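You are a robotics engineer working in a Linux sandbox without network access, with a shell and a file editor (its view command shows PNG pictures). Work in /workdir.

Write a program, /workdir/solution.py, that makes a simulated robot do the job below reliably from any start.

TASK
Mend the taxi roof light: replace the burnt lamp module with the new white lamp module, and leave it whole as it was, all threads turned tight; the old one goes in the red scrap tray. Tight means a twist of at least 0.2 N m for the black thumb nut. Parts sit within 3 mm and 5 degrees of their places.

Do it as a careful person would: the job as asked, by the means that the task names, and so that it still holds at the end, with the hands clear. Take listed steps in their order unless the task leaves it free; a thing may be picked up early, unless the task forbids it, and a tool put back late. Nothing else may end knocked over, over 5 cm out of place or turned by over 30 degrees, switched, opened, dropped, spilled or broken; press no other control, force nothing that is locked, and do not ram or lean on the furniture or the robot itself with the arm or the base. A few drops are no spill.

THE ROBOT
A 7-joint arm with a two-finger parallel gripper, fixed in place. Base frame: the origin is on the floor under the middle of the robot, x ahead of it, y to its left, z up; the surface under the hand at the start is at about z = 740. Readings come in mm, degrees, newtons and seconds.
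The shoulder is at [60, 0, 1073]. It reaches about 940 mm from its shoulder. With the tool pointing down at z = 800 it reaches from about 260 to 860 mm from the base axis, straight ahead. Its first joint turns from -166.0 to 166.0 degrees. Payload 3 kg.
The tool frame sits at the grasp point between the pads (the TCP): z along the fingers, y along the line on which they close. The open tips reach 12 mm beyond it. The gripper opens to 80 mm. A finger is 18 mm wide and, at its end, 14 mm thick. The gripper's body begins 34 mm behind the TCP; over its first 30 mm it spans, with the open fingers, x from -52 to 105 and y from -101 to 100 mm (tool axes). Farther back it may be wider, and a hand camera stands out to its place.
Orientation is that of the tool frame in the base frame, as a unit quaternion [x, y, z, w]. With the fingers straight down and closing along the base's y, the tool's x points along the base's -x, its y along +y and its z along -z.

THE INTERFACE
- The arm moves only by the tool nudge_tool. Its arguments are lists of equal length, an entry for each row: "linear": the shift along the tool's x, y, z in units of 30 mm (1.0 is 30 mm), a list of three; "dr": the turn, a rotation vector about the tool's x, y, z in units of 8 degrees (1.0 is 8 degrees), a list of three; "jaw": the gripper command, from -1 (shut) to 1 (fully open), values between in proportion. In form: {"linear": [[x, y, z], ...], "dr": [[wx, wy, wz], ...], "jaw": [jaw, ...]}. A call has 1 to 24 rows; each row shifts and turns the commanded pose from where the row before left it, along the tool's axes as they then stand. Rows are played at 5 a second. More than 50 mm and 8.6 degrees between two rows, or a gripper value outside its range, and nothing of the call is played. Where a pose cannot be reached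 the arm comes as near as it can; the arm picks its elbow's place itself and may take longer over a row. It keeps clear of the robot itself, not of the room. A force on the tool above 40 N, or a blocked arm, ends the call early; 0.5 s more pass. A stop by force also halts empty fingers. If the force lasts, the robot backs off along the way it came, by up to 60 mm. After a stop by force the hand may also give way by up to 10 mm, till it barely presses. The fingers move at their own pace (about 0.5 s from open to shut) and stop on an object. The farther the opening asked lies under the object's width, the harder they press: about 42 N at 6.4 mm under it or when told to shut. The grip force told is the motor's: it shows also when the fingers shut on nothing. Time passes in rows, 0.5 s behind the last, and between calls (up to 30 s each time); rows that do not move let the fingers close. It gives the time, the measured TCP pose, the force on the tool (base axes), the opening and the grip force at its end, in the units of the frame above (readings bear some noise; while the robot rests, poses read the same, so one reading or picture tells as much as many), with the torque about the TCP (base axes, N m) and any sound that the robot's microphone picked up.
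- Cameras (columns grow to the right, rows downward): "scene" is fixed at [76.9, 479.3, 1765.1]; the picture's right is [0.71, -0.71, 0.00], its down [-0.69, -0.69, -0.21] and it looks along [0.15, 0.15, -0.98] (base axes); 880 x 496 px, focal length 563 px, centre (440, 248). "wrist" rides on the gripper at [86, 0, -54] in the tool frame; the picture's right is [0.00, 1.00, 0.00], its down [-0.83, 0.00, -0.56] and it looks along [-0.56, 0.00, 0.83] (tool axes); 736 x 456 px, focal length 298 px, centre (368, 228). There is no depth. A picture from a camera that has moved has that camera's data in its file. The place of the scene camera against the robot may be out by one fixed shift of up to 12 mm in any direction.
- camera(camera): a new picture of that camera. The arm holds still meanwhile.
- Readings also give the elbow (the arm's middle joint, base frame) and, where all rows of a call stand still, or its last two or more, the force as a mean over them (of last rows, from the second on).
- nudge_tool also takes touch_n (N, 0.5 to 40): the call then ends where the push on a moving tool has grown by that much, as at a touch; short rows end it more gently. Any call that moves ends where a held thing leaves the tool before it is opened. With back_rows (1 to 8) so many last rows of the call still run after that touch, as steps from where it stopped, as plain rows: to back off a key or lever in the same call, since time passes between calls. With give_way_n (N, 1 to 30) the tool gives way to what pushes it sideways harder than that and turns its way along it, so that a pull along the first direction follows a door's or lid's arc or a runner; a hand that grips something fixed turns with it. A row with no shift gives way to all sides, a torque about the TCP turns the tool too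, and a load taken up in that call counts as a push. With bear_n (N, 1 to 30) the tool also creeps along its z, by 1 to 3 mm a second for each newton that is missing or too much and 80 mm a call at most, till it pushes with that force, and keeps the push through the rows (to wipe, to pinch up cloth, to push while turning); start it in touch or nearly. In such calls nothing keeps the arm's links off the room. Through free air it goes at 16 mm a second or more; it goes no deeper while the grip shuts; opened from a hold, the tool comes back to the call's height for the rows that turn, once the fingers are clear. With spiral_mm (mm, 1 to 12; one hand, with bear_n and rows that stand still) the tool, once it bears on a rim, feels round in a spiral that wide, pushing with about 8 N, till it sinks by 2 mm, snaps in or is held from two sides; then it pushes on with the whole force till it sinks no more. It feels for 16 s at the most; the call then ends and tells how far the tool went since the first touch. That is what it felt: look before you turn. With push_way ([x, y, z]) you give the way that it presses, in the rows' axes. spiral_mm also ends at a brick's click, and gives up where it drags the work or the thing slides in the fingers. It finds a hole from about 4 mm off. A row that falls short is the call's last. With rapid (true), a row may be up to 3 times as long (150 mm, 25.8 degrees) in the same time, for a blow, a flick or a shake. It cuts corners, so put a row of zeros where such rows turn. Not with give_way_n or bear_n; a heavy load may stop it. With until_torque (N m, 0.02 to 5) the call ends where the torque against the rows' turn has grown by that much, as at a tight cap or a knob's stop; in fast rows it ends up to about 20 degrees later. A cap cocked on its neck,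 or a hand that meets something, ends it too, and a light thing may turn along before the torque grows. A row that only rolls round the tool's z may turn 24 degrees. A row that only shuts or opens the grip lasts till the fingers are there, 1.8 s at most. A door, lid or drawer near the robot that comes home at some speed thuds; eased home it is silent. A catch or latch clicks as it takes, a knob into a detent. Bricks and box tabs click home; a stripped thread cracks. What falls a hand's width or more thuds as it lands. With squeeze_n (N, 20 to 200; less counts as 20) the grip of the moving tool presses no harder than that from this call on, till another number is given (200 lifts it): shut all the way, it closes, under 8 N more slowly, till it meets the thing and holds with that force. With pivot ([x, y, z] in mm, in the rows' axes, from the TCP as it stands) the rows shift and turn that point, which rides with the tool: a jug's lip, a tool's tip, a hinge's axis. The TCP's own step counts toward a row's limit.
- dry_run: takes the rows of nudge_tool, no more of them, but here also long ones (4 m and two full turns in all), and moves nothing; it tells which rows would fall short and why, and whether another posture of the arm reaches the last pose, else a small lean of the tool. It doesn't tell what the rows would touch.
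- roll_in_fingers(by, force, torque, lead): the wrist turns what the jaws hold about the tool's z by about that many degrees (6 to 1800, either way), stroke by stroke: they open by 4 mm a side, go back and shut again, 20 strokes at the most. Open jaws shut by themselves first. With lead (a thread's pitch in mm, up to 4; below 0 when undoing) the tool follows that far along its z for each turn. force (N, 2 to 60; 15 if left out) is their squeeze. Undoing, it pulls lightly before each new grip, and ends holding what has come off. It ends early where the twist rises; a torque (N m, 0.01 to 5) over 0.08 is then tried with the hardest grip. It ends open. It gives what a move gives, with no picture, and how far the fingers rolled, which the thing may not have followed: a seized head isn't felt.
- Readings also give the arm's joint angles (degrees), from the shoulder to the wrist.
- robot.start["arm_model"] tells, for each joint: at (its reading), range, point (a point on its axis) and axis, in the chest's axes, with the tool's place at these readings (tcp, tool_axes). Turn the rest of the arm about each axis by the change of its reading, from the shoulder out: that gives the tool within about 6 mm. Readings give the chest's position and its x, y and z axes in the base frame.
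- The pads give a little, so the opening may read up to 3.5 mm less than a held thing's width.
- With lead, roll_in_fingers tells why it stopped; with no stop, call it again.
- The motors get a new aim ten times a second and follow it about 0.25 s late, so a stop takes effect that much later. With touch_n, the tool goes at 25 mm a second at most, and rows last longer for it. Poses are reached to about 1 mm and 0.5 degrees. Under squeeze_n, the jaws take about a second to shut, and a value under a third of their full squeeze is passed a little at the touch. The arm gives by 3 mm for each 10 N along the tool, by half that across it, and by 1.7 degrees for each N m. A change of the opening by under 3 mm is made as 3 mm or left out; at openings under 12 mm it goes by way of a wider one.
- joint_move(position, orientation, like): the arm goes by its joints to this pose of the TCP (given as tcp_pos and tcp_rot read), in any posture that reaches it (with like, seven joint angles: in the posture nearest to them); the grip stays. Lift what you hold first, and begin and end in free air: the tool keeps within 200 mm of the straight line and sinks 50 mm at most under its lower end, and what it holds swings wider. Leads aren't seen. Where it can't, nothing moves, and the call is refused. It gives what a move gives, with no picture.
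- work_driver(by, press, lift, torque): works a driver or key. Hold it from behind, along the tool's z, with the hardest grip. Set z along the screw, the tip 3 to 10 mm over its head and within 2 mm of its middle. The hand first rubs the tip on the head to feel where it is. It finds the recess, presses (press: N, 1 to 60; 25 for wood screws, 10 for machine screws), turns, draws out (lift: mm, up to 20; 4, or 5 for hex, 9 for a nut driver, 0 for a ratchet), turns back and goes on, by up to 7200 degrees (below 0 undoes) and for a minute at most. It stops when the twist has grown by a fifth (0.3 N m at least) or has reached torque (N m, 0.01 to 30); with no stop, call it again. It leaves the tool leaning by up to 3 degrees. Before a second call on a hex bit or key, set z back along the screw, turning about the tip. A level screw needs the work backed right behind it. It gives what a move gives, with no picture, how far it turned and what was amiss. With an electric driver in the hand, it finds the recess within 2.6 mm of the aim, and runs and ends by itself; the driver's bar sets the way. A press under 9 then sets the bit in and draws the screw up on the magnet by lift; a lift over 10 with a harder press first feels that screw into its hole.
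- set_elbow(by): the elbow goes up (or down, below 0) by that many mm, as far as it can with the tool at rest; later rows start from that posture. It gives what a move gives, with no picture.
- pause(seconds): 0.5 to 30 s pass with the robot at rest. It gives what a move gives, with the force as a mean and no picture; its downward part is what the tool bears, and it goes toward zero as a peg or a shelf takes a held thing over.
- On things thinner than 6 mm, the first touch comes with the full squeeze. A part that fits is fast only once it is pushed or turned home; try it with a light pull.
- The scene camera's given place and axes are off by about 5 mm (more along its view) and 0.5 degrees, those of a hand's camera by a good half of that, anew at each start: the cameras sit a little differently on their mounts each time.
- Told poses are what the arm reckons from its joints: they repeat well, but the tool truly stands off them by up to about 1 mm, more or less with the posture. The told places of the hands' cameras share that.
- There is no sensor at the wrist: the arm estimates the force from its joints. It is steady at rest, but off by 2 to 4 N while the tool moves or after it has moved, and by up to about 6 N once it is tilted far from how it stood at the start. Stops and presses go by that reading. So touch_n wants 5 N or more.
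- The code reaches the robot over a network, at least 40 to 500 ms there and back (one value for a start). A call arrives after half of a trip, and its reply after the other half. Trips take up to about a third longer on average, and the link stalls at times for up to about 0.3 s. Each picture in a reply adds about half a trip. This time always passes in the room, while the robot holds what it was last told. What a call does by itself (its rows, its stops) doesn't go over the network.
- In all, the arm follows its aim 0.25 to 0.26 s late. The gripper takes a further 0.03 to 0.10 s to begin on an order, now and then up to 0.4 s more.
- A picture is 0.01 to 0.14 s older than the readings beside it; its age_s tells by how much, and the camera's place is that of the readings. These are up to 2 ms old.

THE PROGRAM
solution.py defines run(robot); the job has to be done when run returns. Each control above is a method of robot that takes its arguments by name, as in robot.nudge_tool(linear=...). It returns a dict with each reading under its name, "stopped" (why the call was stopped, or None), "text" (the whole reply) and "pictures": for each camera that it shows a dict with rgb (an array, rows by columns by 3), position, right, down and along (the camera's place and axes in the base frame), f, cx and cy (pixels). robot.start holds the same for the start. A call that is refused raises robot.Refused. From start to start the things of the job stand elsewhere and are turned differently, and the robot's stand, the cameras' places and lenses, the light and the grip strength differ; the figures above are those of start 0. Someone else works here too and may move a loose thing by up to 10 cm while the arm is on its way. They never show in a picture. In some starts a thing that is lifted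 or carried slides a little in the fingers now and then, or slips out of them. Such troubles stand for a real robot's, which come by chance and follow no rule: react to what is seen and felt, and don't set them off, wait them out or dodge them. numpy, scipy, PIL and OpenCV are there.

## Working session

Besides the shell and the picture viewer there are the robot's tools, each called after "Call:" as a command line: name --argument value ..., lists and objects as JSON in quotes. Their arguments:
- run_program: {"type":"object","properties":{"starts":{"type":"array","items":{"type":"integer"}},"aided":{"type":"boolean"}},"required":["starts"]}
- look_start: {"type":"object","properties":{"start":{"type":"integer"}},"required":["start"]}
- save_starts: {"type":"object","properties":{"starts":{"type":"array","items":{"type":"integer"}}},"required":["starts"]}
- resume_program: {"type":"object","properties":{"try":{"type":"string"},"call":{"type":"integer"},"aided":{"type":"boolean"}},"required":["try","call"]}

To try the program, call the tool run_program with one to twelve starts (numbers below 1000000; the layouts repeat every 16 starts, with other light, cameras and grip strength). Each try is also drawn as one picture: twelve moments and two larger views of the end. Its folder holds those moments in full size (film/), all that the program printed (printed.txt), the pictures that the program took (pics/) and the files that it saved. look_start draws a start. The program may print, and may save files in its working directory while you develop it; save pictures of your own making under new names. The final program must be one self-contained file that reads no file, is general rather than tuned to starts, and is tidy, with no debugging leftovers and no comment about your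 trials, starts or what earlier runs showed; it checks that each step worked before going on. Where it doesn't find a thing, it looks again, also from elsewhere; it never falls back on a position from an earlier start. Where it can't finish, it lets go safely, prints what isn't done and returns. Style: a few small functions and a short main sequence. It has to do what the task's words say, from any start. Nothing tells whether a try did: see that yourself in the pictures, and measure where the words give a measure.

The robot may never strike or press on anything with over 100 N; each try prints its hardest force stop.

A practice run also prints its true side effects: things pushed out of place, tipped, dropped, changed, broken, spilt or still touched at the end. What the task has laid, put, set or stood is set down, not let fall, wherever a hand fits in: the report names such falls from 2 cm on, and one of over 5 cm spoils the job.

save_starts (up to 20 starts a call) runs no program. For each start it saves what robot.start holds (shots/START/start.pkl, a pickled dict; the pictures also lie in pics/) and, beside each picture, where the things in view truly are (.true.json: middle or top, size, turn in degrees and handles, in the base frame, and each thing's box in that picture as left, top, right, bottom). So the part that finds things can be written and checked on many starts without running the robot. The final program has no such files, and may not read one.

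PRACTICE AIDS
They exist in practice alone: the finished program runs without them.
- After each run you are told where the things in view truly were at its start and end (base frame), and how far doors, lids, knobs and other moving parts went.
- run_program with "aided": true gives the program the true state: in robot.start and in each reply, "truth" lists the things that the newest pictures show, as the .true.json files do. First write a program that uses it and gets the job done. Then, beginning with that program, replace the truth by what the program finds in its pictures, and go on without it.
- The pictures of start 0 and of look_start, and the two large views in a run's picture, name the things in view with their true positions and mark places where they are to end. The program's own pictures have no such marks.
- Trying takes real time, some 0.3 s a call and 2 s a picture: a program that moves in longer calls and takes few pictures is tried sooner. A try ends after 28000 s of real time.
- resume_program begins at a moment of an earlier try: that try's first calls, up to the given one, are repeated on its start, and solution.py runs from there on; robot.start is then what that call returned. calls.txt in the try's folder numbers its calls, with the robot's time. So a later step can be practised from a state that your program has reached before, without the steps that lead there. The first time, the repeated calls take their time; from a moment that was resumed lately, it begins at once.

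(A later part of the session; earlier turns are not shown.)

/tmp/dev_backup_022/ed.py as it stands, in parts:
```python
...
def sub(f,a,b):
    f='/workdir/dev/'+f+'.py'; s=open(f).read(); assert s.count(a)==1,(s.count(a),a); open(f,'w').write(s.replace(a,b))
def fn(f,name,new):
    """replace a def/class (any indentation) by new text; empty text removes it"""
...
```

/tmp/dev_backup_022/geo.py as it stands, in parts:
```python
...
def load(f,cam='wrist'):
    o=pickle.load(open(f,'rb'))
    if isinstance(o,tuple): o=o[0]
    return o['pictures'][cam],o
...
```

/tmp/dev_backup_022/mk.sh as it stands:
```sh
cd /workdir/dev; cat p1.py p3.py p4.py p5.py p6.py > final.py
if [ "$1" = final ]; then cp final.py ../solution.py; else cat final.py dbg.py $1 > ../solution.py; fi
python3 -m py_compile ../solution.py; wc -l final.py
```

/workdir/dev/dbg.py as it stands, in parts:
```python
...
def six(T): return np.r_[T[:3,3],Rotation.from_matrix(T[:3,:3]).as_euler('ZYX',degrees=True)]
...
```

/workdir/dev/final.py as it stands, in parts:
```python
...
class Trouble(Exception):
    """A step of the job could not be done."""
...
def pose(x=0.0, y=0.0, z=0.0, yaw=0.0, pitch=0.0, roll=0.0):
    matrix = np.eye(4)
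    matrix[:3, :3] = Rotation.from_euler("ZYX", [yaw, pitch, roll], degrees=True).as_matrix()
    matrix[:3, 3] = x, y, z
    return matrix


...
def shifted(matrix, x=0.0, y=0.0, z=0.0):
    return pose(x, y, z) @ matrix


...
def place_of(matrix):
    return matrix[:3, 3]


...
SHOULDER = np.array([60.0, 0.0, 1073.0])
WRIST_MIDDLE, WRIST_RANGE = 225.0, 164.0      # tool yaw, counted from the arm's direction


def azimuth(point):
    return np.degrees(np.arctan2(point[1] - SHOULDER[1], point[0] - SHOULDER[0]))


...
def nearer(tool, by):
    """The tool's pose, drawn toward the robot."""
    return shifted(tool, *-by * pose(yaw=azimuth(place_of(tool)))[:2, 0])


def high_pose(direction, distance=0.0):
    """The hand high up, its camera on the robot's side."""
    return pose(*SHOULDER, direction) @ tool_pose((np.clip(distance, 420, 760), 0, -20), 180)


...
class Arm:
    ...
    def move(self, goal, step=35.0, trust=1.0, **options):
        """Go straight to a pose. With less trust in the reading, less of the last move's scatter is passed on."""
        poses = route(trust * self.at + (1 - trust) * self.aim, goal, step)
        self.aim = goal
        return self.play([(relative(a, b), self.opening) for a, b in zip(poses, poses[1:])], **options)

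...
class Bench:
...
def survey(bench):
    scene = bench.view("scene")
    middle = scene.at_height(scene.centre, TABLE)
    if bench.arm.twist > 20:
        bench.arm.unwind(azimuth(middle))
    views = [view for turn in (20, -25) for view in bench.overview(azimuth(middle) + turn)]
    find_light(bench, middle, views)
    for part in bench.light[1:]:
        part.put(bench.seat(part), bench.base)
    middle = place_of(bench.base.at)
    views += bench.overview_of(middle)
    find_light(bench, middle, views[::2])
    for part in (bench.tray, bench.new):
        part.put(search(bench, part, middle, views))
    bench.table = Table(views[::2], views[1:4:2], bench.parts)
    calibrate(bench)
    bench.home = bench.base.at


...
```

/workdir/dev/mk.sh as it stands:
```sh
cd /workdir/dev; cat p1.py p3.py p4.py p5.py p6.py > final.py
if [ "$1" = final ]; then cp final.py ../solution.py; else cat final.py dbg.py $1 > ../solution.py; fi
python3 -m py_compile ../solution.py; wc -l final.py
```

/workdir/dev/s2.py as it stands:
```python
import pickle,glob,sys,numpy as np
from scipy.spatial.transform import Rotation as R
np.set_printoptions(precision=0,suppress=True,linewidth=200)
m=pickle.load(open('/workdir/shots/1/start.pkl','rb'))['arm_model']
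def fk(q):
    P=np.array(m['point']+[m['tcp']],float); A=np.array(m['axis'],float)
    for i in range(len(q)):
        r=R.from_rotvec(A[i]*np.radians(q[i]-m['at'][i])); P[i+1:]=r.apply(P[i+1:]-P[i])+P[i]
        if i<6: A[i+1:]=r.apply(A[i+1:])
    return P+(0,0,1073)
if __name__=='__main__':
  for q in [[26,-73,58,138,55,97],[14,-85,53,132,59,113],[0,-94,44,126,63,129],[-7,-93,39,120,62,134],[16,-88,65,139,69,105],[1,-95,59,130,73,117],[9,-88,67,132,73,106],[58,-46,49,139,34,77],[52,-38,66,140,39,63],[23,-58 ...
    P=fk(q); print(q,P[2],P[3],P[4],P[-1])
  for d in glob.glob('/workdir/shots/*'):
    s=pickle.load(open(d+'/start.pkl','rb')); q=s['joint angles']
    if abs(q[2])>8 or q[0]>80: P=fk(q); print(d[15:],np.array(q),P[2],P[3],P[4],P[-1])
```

Call:
run_program --starts '[108,274,12]' --aided true

```text
start 108: the program ran to its end; ended at 13 s after 7 calls; force stops 0; side effects: none; picture: runs/039_start108/film.png
truly, at the start (base frame, mm): roof light base middle [223.0, 670.0, 756.0], turned -18.0 degrees; yellow taxi hood middle [223.0, 670.0, 789.0], turned -18.0 degrees; white lamp module middle [63.0, 840.0, 747.0], turned 148.0 degrees; black thumb nut middle [92.0, 712.0, 767.0], turned -18.0 degrees; black thumb nut middle [354.0, 627.0, 767.0], turned -18.0 degrees; red scrap tray top [410.0, 442.0, 744.0], turned -53.0 degrees
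truly, at the end (base frame, mm): roof light base middle [223.0, 670.0, 756.0], turned -18.0 degrees; yellow taxi hood middle [223.0, 670.0, 789.0], turned -18.0 degrees; white lamp module middle [63.0, 840.0, 747.0], turned 148.0 degrees; black thumb nut middle [92.0, 712.0, 767.0], turned -18.0 degrees; black thumb nut middle [354.0, 627.0, 767.0], turned -18.0 degrees; red scrap tray top [410.0, 442.0, 744.0], turned -53.0 degrees
start [ 56. -48.  50. 139.  36.  79.  87.] [-128.  351. 1109. -180.    0.  180.] [-104. -128. 1325.] []
roll [  60.  -45.   48.  139.   33.   77. -180.] [-129.  351. 1109.   90.    0.  180.] [ -86. -127. 1336.] []
tilt [   9.  -68.   69.  113.   45.  131. -207.] [-129.  352. 1109.   90.   35.  180.] [-229.   31. 1222.] []
tilt [   1.  -63.   78.  104.   39.  142. -209.] [-129.  351. 1109.   90.   51. -180.] [-215.   78. 1231.] ["rm can: row 3 (row 3: the arm would meet the robot's body; short by 0.0 mm and 5.0 degrees)"]

start 274: the program ran to its end; ended at 13 s after 7 calls; force stops 0; side effects: none; picture: runs/039_start274/film.png
truly, at the start (base frame, mm): roof light base middle [168.0, 688.0, 756.0], turned 9.0 degrees; yellow taxi hood middle [168.0, 688.0, 789.0], turned 9.0 degrees; white lamp module middle [79.0, 823.0, 747.0], turned 55.0 degrees; black thumb nut middle [32.0, 666.0, 767.0], turned 9.0 degrees; black thumb nut middle [304.0, 710.0, 767.0], turned 9.0 degrees; red scrap tray top [455.0, 541.0, 744.0], turned 170.0 degrees
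truly, at the end (base frame, mm): roof light base middle [168.0, 688.0, 756.0], turned 9.0 degrees; yellow taxi hood middle [168.0, 688.0, 789.0], turned 9.0 degrees; white lamp module middle [79.0, 823.0, 747.0], turned 55.0 degrees; black thumb nut middle [32.0, 666.0, 767.0], turned 9.0 degrees; black thumb nut middle [304.0, 710.0, 767.0], turned 9.0 degrees; red scrap tray top [455.0, 541.0, 744.0], turned 170.0 degrees
start [ 52. -38.  66. 140.  39.  63.  93.] [-177.  371. 1020.  180.    0.  180.] [-102.  -86. 1343.] []
roll [  52.  -38.   66.  141.   39.   63. -177.] [-177.  370. 1020.   90.   -0.  180.] [-102.  -86. 1343.] []
tilt [  12.  -58.   84.  115.   50.  116. -194.] [-177.  371. 1020.   90.   35.  180.] [-215.   28. 1247.] []
tilt [  -2.  -70.   86.  102.   52.  139. -203.] [-176.  370. 1020.   90.   52.  180.] [-233.   91. 1185.] ["rm can: row 3 (row 3: the arm would meet the robot's body; short by 0.0 mm and 3.0 degrees)"]

start 12: the program ran to its end; ended at 11 s after 7 calls; force stops 0; side effects: none; picture: runs/039_start12/film.png
truly, at the start (base frame, mm): roof light base middle [223.0, 669.0, 756.0], turned -18.0 degrees; yellow taxi hood middle [223.0, 669.0, 789.0], turned -18.0 degrees; white lamp module middle [63.0, 840.0, 747.0], turned 148.0 degrees; black thumb nut middle [92.0, 712.0, 767.0], turned -18.0 degrees; black thumb nut middle [354.0, 627.0, 767.0], turned -18.0 degrees; red scrap tray top [410.0, 442.0, 744.0], turned -53.0 degrees; red arrow face middle [613.0, 323.0, 758.0], turned 45.0 degrees; red scrap tray middle [410.0, 442.0, 757.0], turned -53.0 degrees
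truly, at the end (base frame, mm): roof light base middle [223.0, 669.0, 756.0], turned -18.0 degrees; yellow taxi hood middle [223.0, 669.0, 789.0], turned -18.0 degrees; white lamp module middle [63.0, 840.0, 747.0], turned 148.0 degrees; black thumb nut middle [92.0, 712.0, 767.0], turned -18.0 degrees; black thumb nut middle [354.0, 627.0, 767.0], turned -18.0 degrees; red scrap tray top [410.0, 442.0, 744.0], turned -53.0 degrees
start [ 31.  -8.   0. 126.   0.  62.  31.] [ 491.  260. 1087.  180.    0.  180.] [  91.   19. 1398.] []
there [  53.   -7.    5.  108.    0.   79. -142.] [ 330.  450. 1199.   20.   -0.  180.] [  80.   40. 1397.] []
tilt [  49.   14.    3.   81.   18.  115. -145.] [ 330.  450. 1199.   20.   35.  180.] [ 160.  120. 1360.] []
tilt [  46.   30.    0.   64.   34.  138. -139.] [ 330.  449. 1199.   20.   60. -180.] [ 219.  165. 1306.] []
```

```bash
cd /workdir; python3 -c "
import glob,cv2,numpy as np
rows=[]
for s in (108,274,12):
    f=sorted(glob.glob(f'runs/039_start{s}/pics/*wrist.png'))[-3:]; print(f)
    rows.append(np.hstack([cv2.resize(cv2.imread(x)[::-1,::-1],None,fx=.75,fy=.75) for x in f]))
cv2.imwrite('dev/m.png',np.vstack(rows))"
```

```text
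['runs/039_start108/pics/004_wrist.png', 'runs/039_start108/pics/007_wrist.png', 'runs/039_start108/pics/009_wrist.png']
['runs/039_start274/pics/004_wrist.png', 'runs/039_start274/pics/007_wrist.png', 'runs/039_start274/pics/009_wrist.png']
['runs/039_start12/pics/004_wrist.png', 'runs/039_start12/pics/006_wrist.png', 'runs/039_start12/pics/008_wrist.png']
```

View /workdir/dev/m.png

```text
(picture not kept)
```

```bash
cd /workdir; python3 -c "
import json,numpy as np
np.set_printoptions(precision=0,suppress=True)
def ray(f,X,Y,col,row):
    c=json.load(open(f.replace('.png','.json'))); 
    u=735-(X-552*col)/.75; v=455-(Y-342*row)/.75
    g=lambda k:np.array(c[k],float)
    d=g('along')+g('right')*(u-c['cx'])/c['f']+g('down')*(v-c['cy'])/c['f']
    return g('position'),d/np.linalg.norm(d)
R=[ray('runs/039_start108/pics/004_wrist.png',293,181,0,0),ray('runs/039_start108/pics/007_wrist.png',850,310,1,0),ray('runs/039_start274/pics/004_wrist.png',269,489,0,1),ray('runs/039_start12/pics/004_wrist.png',251,789,0,2),ray('runs/039_start12/pics/006_wrist.png',802,912,1,2)]
A=sum(np.eye(3)-np.outer(d,d) for p,d in R); b=sum((np.eye(3)-np.outer(d,d))@p for p,d in R); F=np.linalg.solve(A,b); print(F)
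for p,d in R: print(p+d*(740-p[2])/d[2])
for X,Y in ((1348,722),(1348,755),(1316,738),(1381,742),(1340,900),(1357,900)):
    p,d=ray('runs/039_start12/pics/008_wrist.png',X,Y,2,2); t=(F-p)[:2]@d[:2]/(d[:2]@d[:2]); print(p+t*d)
"; cat runs/039_start12/pics/008_wrist.json; python3 -c "
import pickle
for s in (108,274,1):
  try:
    d=pickle.load(open(f'/workdir/shots/{s}/start.pkl','rb')); print(s,d['joint angles'],d['arm_model']['point'],d['elbow'],d['chest position'])
  except Exception as e: print(e)"
```

```text
[-166.  170.  727.]
[-167.  177.  740.]
[-167.  176.  740.]
[-164.  175.  740.]
[-143.  186.  740.]
[-151.  180.  740.]
[-164.  166. 1606.]
[-165.  167. 1501.]
[-108.   92. 1538.]
[-199.  261. 1542.]
[-156.  152. 1069.]
[-178.  195. 1068.]
{"position": [414.7, 480.6, 1151.1], "right": [0.3443, -0.9388, -0.0005], "down": [0.0711, 0.0255, 0.9971], "along": [-0.9362, -0.3434, 0.0756], "f": 298.3, "cx": 368.0, "cy": 228.0, "age_s": 0.038}108 [55.8, -47.6, 50.5, 138.6, 35.5, 78.8, 87.1] [[60.0, 0.0, 0.0], [60.0, 0.0, 0.0], [-71.1, -193.2, 212.9], [-103.9, -128.2, 251.7], [-132.7, 263.4, 242.9], [-132.7, 263.4, 242.9], [-128.4, 351.3, 135.9]] [-104.0, -127.9, 1324.9] [0.0, 0.1, 1073.0]
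274 [52.2, -37.8, 66.2, 140.5, 38.9, 63.1, 92.9] [[60.0, 0.0, 0.0], [60.0, 0.0, 0.0], [-58.7, -152.8, 249.8], [-102.2, -85.7, 270.2], [-172.7, 282.6, 153.6], [-172.7, 282.6, 153.6], [-177.1, 370.5, 46.6]] [-102.1, -86.0, 1343.0] [-0.0, 0.0, 1073.0]
1 [54.5, -5.0, 0.6, 121.5, 0.0, 63.5, 55.0] [[60.0, 0.0, 0.0], [60.0, 0.0, 0.0], [44.1, -22.3, 314.8], [91.1, 45.1, 322.0], [309.1, 356.9, 224.3], [309.1, 356.9, 224.3], [359.5, 428.9, 117.2]] [91.0, 44.8, 1394.9] [-0.2, -0.2, 1073.1]
```

```bash
cd /workdir/dev; sed -n 1,75p p1.py; cat ed.py; cat > s4.py <<'E'
from s2 import *
M=np.array([-165,172])
for q0 in ([56,-48,50,139,36,79],[52,-38,66,140,39,63]):
  q0=np.array(q0,float)
  W=[q0,q0+[25,0,0,0,0,0],[160,-80,0,140,0,25],[80,-80,0,140,0,25],[80,-20,0,140,0,58]]
  for a,b in zip(W,W[1:]):
    for q in np.linspace(a,b,6)[1:]:
      P=fk(q); pts=np.vstack([np.linspace(u,v,20) for u,v in zip(P,P[1:])])
      print(q,P[2],P[4],P[-1],np.linalg.norm(pts[:,:2]-M,axis=1).min().round())
  print()
E
python3 s4.py
```

```text
"""Mend the taxi roof light: open it, swap the burnt lamp module, close it tight again.

Lengths are in mm and angles in degrees. Poses are 4x4 matrices in the robot's base frame;
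a thing's origin is the middle of its foot, with x along its length.
"""
import contextlib
import itertools
from collections import namedtuple

import cv2
import numpy as np
from scipy import ndimage
from scipy.optimize import least_squares, minimize
from scipy.spatial import ConvexHull
from scipy.spatial.transform import Rotation

TABLE = 740.0
DECK = 14.0                      # top of the light's base plate
TAB = 5.0                        # thickness of the hood's tabs
RIM = 5.0                        # height of the sockets' rims
STUDS = (-138.0, 138.0)          # places along the base
SOCKETS = (-64.0, 0.0, 64.0)


class Trouble(Exception):
    """A step of the job could not be done."""


# ---------------------------------------------------------------- poses

def pose(x=0.0, y=0.0, z=0.0, yaw=0.0, pitch=0.0, roll=0.0):
    matrix = np.eye(4)
    matrix[:3, :3] = Rotation.from_euler("ZYX", [yaw, pitch, roll], degrees=True).as_matrix()
    matrix[:3, 3] = x, y, z
    return matrix


def tool_pose(point, yaw, lean=0.0):
    """Fingers down, camera toward `yaw`; a positive lean raises the camera."""
    return pose(*point, yaw, -lean, 180.0)


def shifted(matrix, x=0.0, y=0.0, z=0.0):
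    return pose(x, y, z) @ matrix


def on_table(matrix):
    return pose(*place_of(matrix)[:2], TABLE, yaw_of(matrix))


def apply(matrix, points):
    return np.asarray(points) @ matrix[:3, :3].T + matrix[:3, 3]


def local(matrix, points):
    return (np.asarray(points) - matrix[:3, 3]) @ matrix[:3, :3]


def place_of(matrix):
    return matrix[:3, 3]


def yaw_of(matrix):
    return np.degrees(np.arctan2(matrix[1, 0], matrix[0, 0]))


def tilt_of(matrix):
    return np.degrees(np.arccos(np.clip(matrix[2, 2], -1, 1)))


def turn_of(matrix):
    return Rotation.from_matrix(matrix[:3, :3]).as_rotvec(degrees=True)


def relative(a, b):
import re
def sub(f,a,b):
    f='/workdir/dev/'+f+'.py'; s=open(f).read(); assert s.count(a)==1,(s.count(a),a); open(f,'w').write(s.replace(a,b))
def fn(f,name,new):
    """replace a def/class (any indentation) by new text; empty text removes it"""
    f='/workdir/dev/'+f+'.py'; L=open(f).read().split('\n')
    i=[k for k,l in enumerate(L) if re.match(r'\s*(def|class) '+name+r'\b',l)]; assert len(i)==1,(name,i); i=i[0]
    ind=len(L[i])-len(L[i].lstrip()); j=i+1
    while j<len(L) and (not L[j].strip() or len(L[j])-len(L[j].lstrip())>ind): j+=1
    if new.strip():
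        while not L[j-1].strip(): j-=1
    open(f,'w').write('\n'.join(L[:i]+(new.strip('\n').split('\n') if new.strip() else [])+L[j:]))
[ 61. -48.  50. 139.  36.  79.] [ -54. -205. 1284.] [-152.  244. 1316.] [-156.  332. 1109.] 25.0
[ 66. -48.  50. 139.  36.  79.] [ -35. -215. 1284.] [-172.  225. 1316.] [-185.  312. 1109.] 10.0
[ 71. -48.  50. 139.  36.  79.] [ -16. -222. 1284.] [-191.  204. 1316.] [-211.  289. 1109.] 15.0
[ 76. -48.  50. 139.  36.  79.] [   3. -228. 1284.] [-208.  181. 1316.] [-235.  265. 1109.] 36.0
[ 81. -48.  50. 139.  36.  79.] [  23. -232. 1284.] [-223.  157. 1316.] [-257.  238. 1109.] 58.0
[ 97. -54.  40. 139.  29.  68.] [  90. -255. 1257.] [-206.   81. 1366.] [-280.  216. 1201.] 81.0
[113. -61.  30. 139.  22.  57.] [ 166. -255. 1227.] [-160.   15. 1410.] [-286.  171. 1307.] 98.0
[128. -67.  20. 140.  14.  47.] [ 241. -228. 1195.] [ -91.  -27. 1444.] [-261.  117. 1413.] 105.0
[144. -74.  10. 140.   7.  36.] [ 306. -177. 1162.] [ -10.  -34. 1466.] [-202.   75. 1507.] 104.0
[160. -80.   0. 140.   0.  25.] [ 352. -106. 1128.] [  65.   -2. 1473.] [-121.   66. 1578.] 115.0
[144. -80.   0. 140.   0.  25.] [ 312. -183. 1128.] [  64.   -3. 1473.] [ -96.  114. 1578.] 90.0
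[128. -80.   0. 140.   0.  25.] [ 252. -245. 1128.] [  63.   -4. 1473.] [ -59.  152. 1578.] 108.0
[112. -80.   0. 140.   0.  25.] [ 177. -289. 1128.] [  62.   -5. 1473.] [ -12.  179. 1578.] 153.0
[ 96. -80.   0. 140.   0.  25.] [  93. -309. 1128.] [  61.   -6. 1473.] [  40.  192. 1578.] 206.0
[ 80. -80.   0. 140.   0.  25.] [   6. -306. 1128.] [  59.   -5. 1473.] [  94.  190. 1578.] 251.0
[ 80. -68.   0. 140.   0.  32.] [   9. -289. 1191.] [  73.   76. 1465.] [ 112.  295. 1502.] 251.0
[ 80. -56.   0. 140.   0.  38.] [  15. -258. 1250.] [  87.  155. 1440.] [ 126.  374. 1404.] 252.0
[ 80. -44.   0. 140.   0.  45.] [  22. -216. 1300.] [ 100.  227. 1400.] [ 135.  423. 1295.] 251.0
[ 80. -32.   0. 140.   0.  51.] [  31. -165. 1341.] [ 111.  289. 1344.] [ 138.  442. 1182.] 251.0
[ 80. -20.   0. 140.   0.  58.] [  41. -106. 1370.] [ 120.  338. 1278.] [ 136.  432. 1074.] 251.0

[ 57. -38.  66. 140.  39.  63.] [ -46. -163. 1322.] [-197.  262. 1230.] [-210.  352. 1024.] 7.0
[ 62. -38.  66. 140.  39.  63.] [ -31. -172. 1322.] [-219.  239. 1230.] [-240.  327. 1024.] 27.0
[ 67. -38.  66. 140.  39.  63.] [ -16. -179. 1322.] [-239.  214. 1230.] [-267.  300. 1024.] 49.0
[ 72. -38.  66. 140.  39.  63.] [  -0. -185. 1322.] [-256.  187. 1230.] [-292.  270. 1024.] 71.0
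[ 77. -38.  66. 140.  39.  63.] [  16. -190. 1322.] [-271.  158. 1230.] [-314.  238. 1024.] 95.0
[ 94. -46.  53. 140.  31.  55.] [  74. -228. 1291.] [-259.   90. 1296.] [-339.  222. 1133.] 124.0
[110. -55.  40. 140.  23.  48.] [ 149. -242. 1255.] [-214.   20. 1363.] [-345.  172. 1262.] 140.0
[127. -63.  26. 140.  16.  40.] [ 229. -226. 1216.] [-135.  -31. 1421.] [-309.  109. 1392.] 144.0
[143. -72.  13. 140.   8.  33.] [ 301. -179. 1173.] [ -33.  -42. 1459.] [-227.   63. 1502.] 125.0
[160. -80.   0. 140.   0.  25.] [ 352. -106. 1128.] [  65.   -2. 1473.] [-121.   66. 1578.] 115.0
[144. -80.   0. 140.   0.  25.] [ 312. -183. 1128.] [  64.   -3. 1473.] [ -96.  114. 1578.] 90.0
[128. -80.   0. 140.   0.  25.] [ 252. -245. 1128.] [  63.   -4. 1473.] [ -59.  152. 1578.] 108.0
[112. -80.   0. 140.   0.  25.] [ 177. -289. 1128.] [  62.   -5. 1473.] [ -12.  179. 1578.] 153.0
[ 96. -80.   0. 140.   0.  25.] [  93. -309. 1128.] [  61.   -6. 1473.] [  40.  192. 1578.] 206.0
[ 80. -80.   0. 140.   0.  25.] [   6. -306. 1128.] [  59.   -5. 1473.] [  94.  190. 1578.] 251.0
[ 80. -68.   0. 140.   0.  32.] [   9. -289. 1191.] [  73.   76. 1465.] [ 112.  295. 1502.] 251.0
[ 80. -56.   0. 140.   0.  38.] [  15. -258. 1250.] [  87.  155. 1440.] [ 126.  374. 1404.] 252.0
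[ 80. -44.   0. 140.   0.  45.] [  22. -216. 1300.] [ 100.  227. 1400.] [ 135.  423. 1295.] 251.0
[ 80. -32.   0. 140.   0.  51.] [  31. -165. 1341.] [ 111.  289. 1344.] [ 138.  442. 1182.] 251.0
[ 80. -20.   0. 140.   0.  58.] [  41. -106. 1370.] [ 120.  338. 1278.] [ 136.  432. 1074.] 251.0
```

```bash
cd /workdir/dev; cp -r /workdir/dev /tmp/dev_backup_039; python3 - <<'E'
from ed import *
fn('p4','unwind','''
    def tool_at(self, joints):
        """The pose of the tool at these joint angles."""
        model = self.robot.start["arm_model"]
        tool = pose(*model["tcp"])
        tool[:3, :3] = np.transpose(model["tool_axes"])
        for k in reversed(range(len(joints))):
            turn = pose(*model["point"][k])
            turn[:3, :3] = Rotation.from_rotvec(np.radians(joints[k] - model["at"][k]) * np.array(model["axis"][k])).as_matrix()
            tool = turn @ shifted(tool, *-place_of(turn))
        return shifted(tool, z=SHOULDER[2])

    def by_joints(self, tool, like):
        self.reading = self.robot.joint_move(position=place_of(tool).tolist(), like=[float(angle) for angle in like],
                                             orientation=Rotation.from_matrix(tool[:3, :3]).as_quat().tolist())

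    def unwind(self, direction):
        """Go by the joints to the usual posture, high over the table. False if there is no way."""
        for distance in (420, 500, 580):
            with contextlib.suppress(self.robot.Refused):
                self.by_joints(high_pose(direction, distance), (direction, *USUAL_POSTURE))
                return True
        return False

    def pass_mast(self, direction):
        """Come out from behind the robot's mast: back away from it, draw the arm in and turn past it."""
        self.move(pose(*SHOULDER, 25) @ shifted(self.at, *-SHOULDER))
        for posture in ((160, *DRAWN_IN), (direction, *DRAWN_IN), (direction, *USUAL_POSTURE)):
            for joints in np.linspace(self.reading["joint angles"], posture, 5)[1:]:
                self.by_joints(self.tool_at(joints), joints)
''')
sub('p4','''# tool yaw, counted from the arm's direction
''','''# tool yaw, counted from the arm's direction
USUAL_POSTURE = (-20, 0, 140, 0, 58, 0)       # the joints after the first
DRAWN_IN = (-88, 0, 138, 0, 0, 0)
''')
sub('p5','''    if bench.arm.twist > 20:
        bench.arm.unwind(azimuth(middle))
''','''    if bench.arm.twist > 20 and not bench.arm.unwind(azimuth(middle)):
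        bench.arm.pass_mast(azimuth(middle) - 25)
''')
E
cat > x7.py <<'E'
def _run(robot):
    b=Bench(robot); a=b.arm; az=azimuth(place_of(a.at))
    J=lambda s:print(s,np.round(a.reading['joint angles']),six(a.at).round(),a.reading['ft_force'],a.reading['stopped'],[l[40:] for l in a.reading['text'].split('\n') if 'reach' in l])
    J('start'); bj=a.by_joints
    def f(t,l):
        J('  at'); bj(t,l)
    a.by_joints=f
    try: a.pass_mast(55)
    except robot.Refused as e: print(e)
    J('end')
E
sh mk.sh x7.py
```

```text
1555 final.py
```

Call:
run_program --starts '[108,274]' --aided true

```text
start 108: the program ran to its end; ended at 1 s after 2 calls; force stops 0; side effects: none; picture: runs/040_start108/film.png
truly, at the start (base frame, mm): roof light base middle [223.0, 670.0, 756.0], turned -18.0 degrees; yellow taxi hood middle [223.0, 670.0, 789.0], turned -18.0 degrees; white lamp module middle [63.0, 840.0, 747.0], turned 148.0 degrees; black thumb nut middle [92.0, 712.0, 767.0], turned -18.0 degrees; black thumb nut middle [354.0, 627.0, 767.0], turned -18.0 degrees; red scrap tray top [410.0, 442.0, 744.0], turned -53.0 degrees
truly, at the end (base frame, mm): roof light base middle [223.0, 670.0, 756.0], turned -18.0 degrees; yellow taxi hood middle [223.0, 670.0, 789.0], turned -18.0 degrees; white lamp module middle [63.0, 840.0, 747.0], turned 148.0 degrees; black thumb nut middle [92.0, 712.0, 767.0], turned -18.0 degrees; black thumb nut middle [354.0, 627.0, 767.0], turned -18.0 degrees; red scrap tray top [410.0, 442.0, 744.0], turned -53.0 degrees
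start [ 56. -48.  50. 139.  36.  79.  87.] [-128.  351. 1109. -180.    0.  180.] [0.0, 0.0, 0.1] None []
  at [ 59. -49.  50. 139.  36.  80.  86.] [-146.  336. 1109. -177.    0. -180.] [0.8, 2.1, 0.4] None ["rm can: row 1 (row 1: the arm would meet the robot's body; short by 12.0 mm and 2.0 degrees)"]
it found no way there; nothing moved
end [ 59. -49.  50. 139.  36.  80.  86.] [-146.  336. 1109. -177.    0. -180.] [0.8, 2.1, 0.4] None ["rm can: row 1 (row 1: the arm would meet the robot's body; short by 12.0 mm and 2.0 degrees)"]

start 274: the program ran to its end; ended at 23 s after 13 calls; force stops 0; side effects: none; picture: runs/040_start274/film.png
truly, at the start (base frame, mm): roof light base middle [168.0, 688.0, 756.0], turned 9.0 degrees; yellow taxi hood middle [168.0, 688.0, 789.0], turned 9.0 degrees; white lamp module middle [79.0, 823.0, 747.0], turned 55.0 degrees; black thumb nut middle [32.0, 666.0, 767.0], turned 9.0 degrees; black thumb nut middle [304.0, 710.0, 767.0], turned 9.0 degrees; red scrap tray top [455.0, 541.0, 744.0], turned 170.0 degrees
truly, at the end (base frame, mm): roof light base middle [168.0, 688.0, 756.0], turned 9.0 degrees; yellow taxi hood middle [168.0, 688.0, 789.0], turned 9.0 degrees; white lamp module middle [79.0, 823.0, 747.0], turned 55.0 degrees; black thumb nut middle [32.0, 666.0, 767.0], turned 9.0 degrees; black thumb nut middle [304.0, 710.0, 767.0], turned 9.0 degrees; red scrap tray top [455.0, 541.0, 744.0], turned 170.0 degrees; red scrap tray middle [455.0, 541.0, 757.0], turned 170.0 degrees; red arrow face middle [578.0, 288.0, 758.0], turned 45.0 degrees
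start [ 52. -38.  66. 140.  39.  63.  93.] [-177.  371. 1020.  180.    0.  180.] [0.0, 0.0, 0.0] None []
  at [ 68. -54.  71. 139.  52.  74.  84.] [-312.  235. 1020. -155.    0.  180.] [0.7, 1.4, -0.7] None []
  at [ 91. -62.  53. 139.  39.  55.  63.] [-352.  198. 1204. -123.   21.  151.] [-0.4, 0.9, -0.4] None []
  at [114. -71.  36. 138.  27.  37.  41.] [-323.   88. 1414. -109.   52.  125.] [-1.6, 1.9, -1.7] None []
  at [136. -80.  18. 138.  15.  19.  20.] [-178.   -8. 1588. -157.   72.   53.] [-1.1, 1.6, 0.4] None []
  at [160. -88.   0. 138.   3.  -0.  -2.] [  31.   11. 1677.  160.   50.    0.] [-1.4, 1.8, -1.8] None []
  at [134. -88.   0. 138.   1.  -0.  -1.] [  40.   23. 1677.  134.   50.    0.] [-2.6, 2.0, -3.2] None []
  at [108. -88.  -0. 138.  -1.  -0.   1.] [  52.   30. 1677.  108.   50.   -0.] [-1.3, 0.5, -0.8] None []
  at [ 82. -88.  -0. 138.  -3.  -0.   2.] [  65.   30. 1677.   81.   50.   -0.] [-2.5, 1.2, -0.6] None []
  at [ 55. -88.   0. 138.   0.   0.  -0.] [  78.   25. 1677.   55.   50.   -0.] [-1.3, 2.3, -0.2] None []
  at [ 55. -71.   0. 139.   1.  15.  -0.] [ 199.  199. 1593.   56.   82.    1.] [-0.6, 2.1, -0.5] None []
  at [ 54. -54.   0. 139.   1.  29.  -1.] [ 285.  322. 1437. -125.   66.  180.] [-2.0, 1.7, -0.2] None []
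  at [ 53. -37.   2. 139.   2.  44.  -1.] [ 322.  375. 1251. -125.   34. -180.] [-1.1, 0.2, 0.1] None []
end [ 52. -20.   3. 140.   1.  58.  -1.] [ 312.  359. 1074. -125.    2. -180.] [0.4, -0.5, -0.6] None []
```

```bash
cd /workdir/dev; python3 - <<'E'
from ed import *
sub('p4','''        self.move(pose(*SHOULDER, 25)''','''        self.move(nearer(self.at, -110))
        self.move(pose(*SHOULDER, 25)''')
E
sh mk.sh x7.py; cat s1.py
```

```text
1556 final.py
import pickle,glob,sys
sys.path.insert(0,'/workdir/dev')
from final import *
np.set_printoptions(precision=0,suppress=True,linewidth=200)
for d in sorted(glob.glob('/workdir/shots/*'),key=lambda d:int(d.split('/')[-1])):
    n=int(d.split('/')[-1])
    if n<int(sys.argv[1]): continue
    s=pickle.load(open(d+'/start.pkl','rb')); p=s['pictures']['scene']; pos=np.array(p['position']); al=np.array(p['along']); mid=pos+al*(740-pos[2])/al[2]
    T=pose(*s['tcp_pos']); T[:3,:3]=Rotation.from_quat(s['tcp_rot']).as_matrix()
    print(n,n%16,np.array(s['tcp_pos']),'az',round(azimuth(place_of(T))),'yaw',round(yaw_of(T)),'wt',round(wrist_turn(T)),'J',np.array(s['joint angles']),'mid',mid[:2],round(azimuth(mid)),'chest',np.array(s['chest position']),np.array(s['arm_model']['point'][0]))
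```

Call:
run_program --starts '[108,274]' --aided true

```text
start 108: the program ran to its end; ended at 9 s after 5 calls; force stops 0; side effects: none; picture: runs/041_start108/film.png
truly, at the start (base frame, mm): roof light base middle [223.0, 670.0, 756.0], turned -18.0 degrees; yellow taxi hood middle [223.0, 670.0, 789.0], turned -18.0 degrees; white lamp module middle [63.0, 840.0, 747.0], turned 148.0 degrees; black thumb nut middle [92.0, 712.0, 767.0], turned -18.0 degrees; black thumb nut middle [354.0, 627.0, 767.0], turned -18.0 degrees; red scrap tray top [410.0, 442.0, 744.0], turned -53.0 degrees
truly, at the end (base frame, mm): roof light base middle [223.0, 670.0, 756.0], turned -18.0 degrees; yellow taxi hood middle [223.0, 670.0, 789.0], turned -18.0 degrees; white lamp module middle [63.0, 840.0, 747.0], turned 148.0 degrees; black thumb nut middle [92.0, 712.0, 767.0], turned -18.0 degrees; black thumb nut middle [354.0, 627.0, 767.0], turned -18.0 degrees; red scrap tray top [410.0, 442.0, 744.0], turned -53.0 degrees
start [ 56. -48.  50. 139.  36.  79.  87.] [-128.  351. 1109. -180.    0.  180.] [0.0, 0.0, 0.1] None []
  at [ 46. -63.  69. 118.  56.  94.  77.] [-347.  305. 1108. -155.   -0.  180.] [0.9, 0.7, -0.1] None []
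  at [ 91. -52.  50. 125.  20.  60.  73.] [-371.  212. 1284. -125.   25.  152.] [0.5, 1.5, -1.5] None []
  at [138. -57.  25. 128. -23.  45.  74.] [-312.   69. 1476. -115.   56.  124.] [-0.6, 2.2, -0.6] None []
it found no way there; nothing moved
end [138. -57.  25. 128. -23.  45.  74.] [-312.   69. 1476. -115.   56.  124.] [-0.6, 2.2, -0.6] None []

start 274: the program ran to its end; ended at 24 s after 14 calls; force stops 0; side effects: none; picture: runs/041_start274/film.png
truly, at the start (base frame, mm): roof light base middle [168.0, 688.0, 756.0], turned 9.0 degrees; yellow taxi hood middle [168.0, 688.0, 789.0], turned 9.0 degrees; white lamp module middle [79.0, 823.0, 747.0], turned 55.0 degrees; black thumb nut middle [32.0, 666.0, 767.0], turned 9.0 degrees; black thumb nut middle [304.0, 710.0, 767.0], turned 9.0 degrees; red scrap tray top [455.0, 541.0, 744.0], turned 170.0 degrees
truly, at the end (base frame, mm): roof light base middle [168.0, 688.0, 756.0], turned 9.0 degrees; yellow taxi hood middle [168.0, 688.0, 789.0], turned 9.0 degrees; white lamp module middle [79.0, 823.0, 747.0], turned 55.0 degrees; black thumb nut middle [32.0, 666.0, 767.0], turned 9.0 degrees; black thumb nut middle [304.0, 710.0, 767.0], turned 9.0 degrees; red scrap tray top [455.0, 541.0, 744.0], turned 170.0 degrees; red scrap tray middle [455.0, 541.0, 757.0], turned 170.0 degrees; red arrow face middle [578.0, 288.0, 758.0], turned 45.0 degrees
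start [ 52. -38.  66. 140.  39.  63.  93.] [-177.  371. 1020.  180.    0.  180.] [0.0, 0.0, 0.0] None []
  at [ 46. -52.  86. 118.  54.  76.  87.] [-404.  295. 1019. -155.    0. -180.] [0.6, 0.8, -2.3] None []
  at [ 75. -60.  65. 123.  40.  56.  65.] [-434.  223. 1213. -124.   25.  151.] [-1.3, 1.7, -3.4] None []
  at [103. -70.  43. 128.  28.  38.  43.] [-380.   68. 1440. -112.   58.  124.] [-0.8, 1.0, 0.0] None []
  at [131. -79.  22. 133.  15.  19.  21.] [-189.  -44. 1612. -173.   72.   39.] [-2.5, 0.5, -1.4] None []
  at [160. -88.   0. 138.   1.   0.  -1.] [  32.   11. 1677.  160.   50.   -0.] [-2.1, 1.4, -2.9] None []
  at [134. -88.  -0. 138.  -1.   0.   0.] [  40.   22. 1677.  134.   50.   -0.] [0.0, 2.1, -1.4] None []
  at [108. -88.  -0. 138.  -3.   0.   2.] [  51.   29. 1677.  107.   50.   -0.] [-1.4, 1.1, -2.7] None []
  at [ 81. -88.  -0. 138.  -0.   0.   0.] [  64.   29. 1677.   81.   50.   -0.] [-2.1, 2.2, 0.0] None []
  at [ 56. -88.  -0. 138.  -2.  -0.   2.] [  78.   25. 1677.   55.   50.   -0.] [-1.7, 0.8, -0.9] None []
  at [ 55. -71.  -0. 138.  -2.  15.   1.] [ 200.  200. 1593.   55.   82.   -0.] [-0.6, 1.4, -1.4] None []
  at [ 55. -54.  -0. 139.  -1.  29.   1.] [ 286.  322. 1437. -125.   66.  180.] [-1.0, 0.5, 0.1] None []
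  at [ 54. -37.   0. 139.   0.  44.  -0.] [ 323.  373. 1250. -125.   34. -180.] [-0.3, -0.7, -0.5] None []
end [ 53. -20.   2. 140.   1.  58.  -0.] [ 311.  359. 1074. -125.    2. -180.] [0.2, -0.1, -0.8] None []
```

```bash
cd /workdir/dev; python3 - <<'E'
from ed import *
fn('p4','by_joints','''
    def by_joints(self, tool, like):
        """Go to a pose in a posture like the given one. False if there is no way."""
        try:
            self.reading = self.robot.joint_move(position=place_of(tool).tolist(), like=[float(angle) for angle in like],
                                                 orientation=Rotation.from_matrix(tool[:3, :3]).as_quat().tolist())
        except self.robot.Refused:
            return False
        return True
''')
fn('p4','unwind','''
    def unwind(self, direction):
        """Go by the joints to the usual posture, high over the table. False if there is no way."""
        return any(self.by_joints(high_pose(direction, distance), (direction, *USUAL_POSTURE)) for distance in (420, 500, 580))
''')
fn('p4','pass_mast','''
    def pass_mast(self, direction):
        """Come out from behind the robot's mast: back away from it, draw the arm in and turn past it."""
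        self.move(nearer(self.at, -110))
        self.move(pose(*SHOULDER, 25) @ shifted(self.at, *-SHOULDER))
        for posture in ((160, *DRAWN_IN), (direction, *DRAWN_IN), (direction, *USUAL_POSTURE)):
            for share in (1 / 4, 1 / 3, 1 / 2, 1):
                joints = np.average([posture, self.reading["joint angles"]], axis=0, weights=(share, 1 - share))
                if self.by_joints(self.tool_at(joints), joints) and self.reading["stopped"]:
                    raise Trouble("the arm was stopped on its way")
''')
sub('p1','import contextlib\n','')
E
grep -n contextlib p*.py; sh mk.sh x7.py; python3 s1.py 0 | awk '{print}' | grep -E "az 1[0-9][0-9]" | cut -c1-120
```

```text
1558 final.py
6 6 [-126.  468. 1070.] az 112 yaw -180 wt -157 J [ 82.  -8.  29. 127.   4.  60. 108.] mid [238. 501.] 70 chest [  -0.  
10 10 [ -39.  409. 1056.] az 104 yaw -180 wt -149 J [ 65. -26.  36. 143.  18.  60.  89.] mid [321. 666.] 69 chest [  -0.
11 11 [-201.  508. 1055.] az 117 yaw 180 wt -162 J [124.   5.  -6. 115.   1.  60. 117.] mid [257. 511.] 69 chest [   0. 
19 3 [ -21.  402. 1059.] az 101 yaw 180 wt -146 J [ 62. -29.  37. 144.  20.  61.  86.] mid [311. 644.] 69 chest [  -0.  
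33 1 [ -21.  428. 1107.] az 101 yaw -180 wt -146 J [ 61. -26.  35. 135.  16.  68.  87.] mid [394. 706.] 65 chest [   0. 
108 12 [-128.  351. 1109.] az 118 yaw -180 wt -163 J [ 56. -48.  50. 139.  36.  79.  87.] mid [296. 562.] 67 chest [   0
202 10 [ -26.  499. 1047.] az 100 yaw 180 wt -145 J [ 26. -17.  70. 128.  19.  59.  86.] mid [316. 718.] 70 chest [   0.
220 12 [-126.  468. 1016.] az 112 yaw -180 wt -157 J [ 83.  -4.  28. 132.   2.  52. 110.] mid [266. 610.] 71 chest [  -0
235 11 [ -25.  410. 1031.] az 102 yaw 180 wt -147 J [ 62. -25.  39. 145.  19.  56.  87.] mid [211. 538.] 74 chest [  -0.
242 2 [ -68.  405. 1005.] az 108 yaw 180 wt -153 J [ 74. -19.  33. 146.  14.  50.  97.] mid [241. 657.] 75 chest [  -0. 
250 10 [ -34.  396. 1055.] az 103 yaw 180 wt -148 J [ 71. -27.  30. 145.  15.  60.  91.] mid [322. 691.] 69 chest [  -0.
252 12 [ -96.  420. 1021.] az 110 yaw 180 wt -155 J [ 80. -16.  30. 141.  10.  53. 103.] mid [274. 625.] 71 chest [  -0.
258 2 [-123.  479. 1078.] az 111 yaw 180 wt -156 J [ 60.  -9.  49. 124.   8.  62. 105.] mid [229. 672.] 76 chest [  -0. 
267 11 [ -57.  414. 1014.] az 106 yaw 180 wt -151 J [ 67. -20.  38. 145.  16.  52.  94.] mid [283. 494.] 66 chest [   0.
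274 2 [-177.  371. 1020.] az 123 yaw 180 wt -168 J [ 52. -38.  66. 140.  39.  63.  93.] mid [262. 636.] 72 chest [  -0. 
332 12 [-166.  456. 1085.] az 116 yaw 180 wt -161 J [110.  -7.   7. 125.   1.  62. 116.] mid [292. 562.] 68 chest [  -0.
363 11 [ -31.  472. 1011.] az 101 yaw -180 wt -146 J [ 39. -14.  60. 136.  16.  52.  89.] mid [247. 526.] 70 chest [  -0
```

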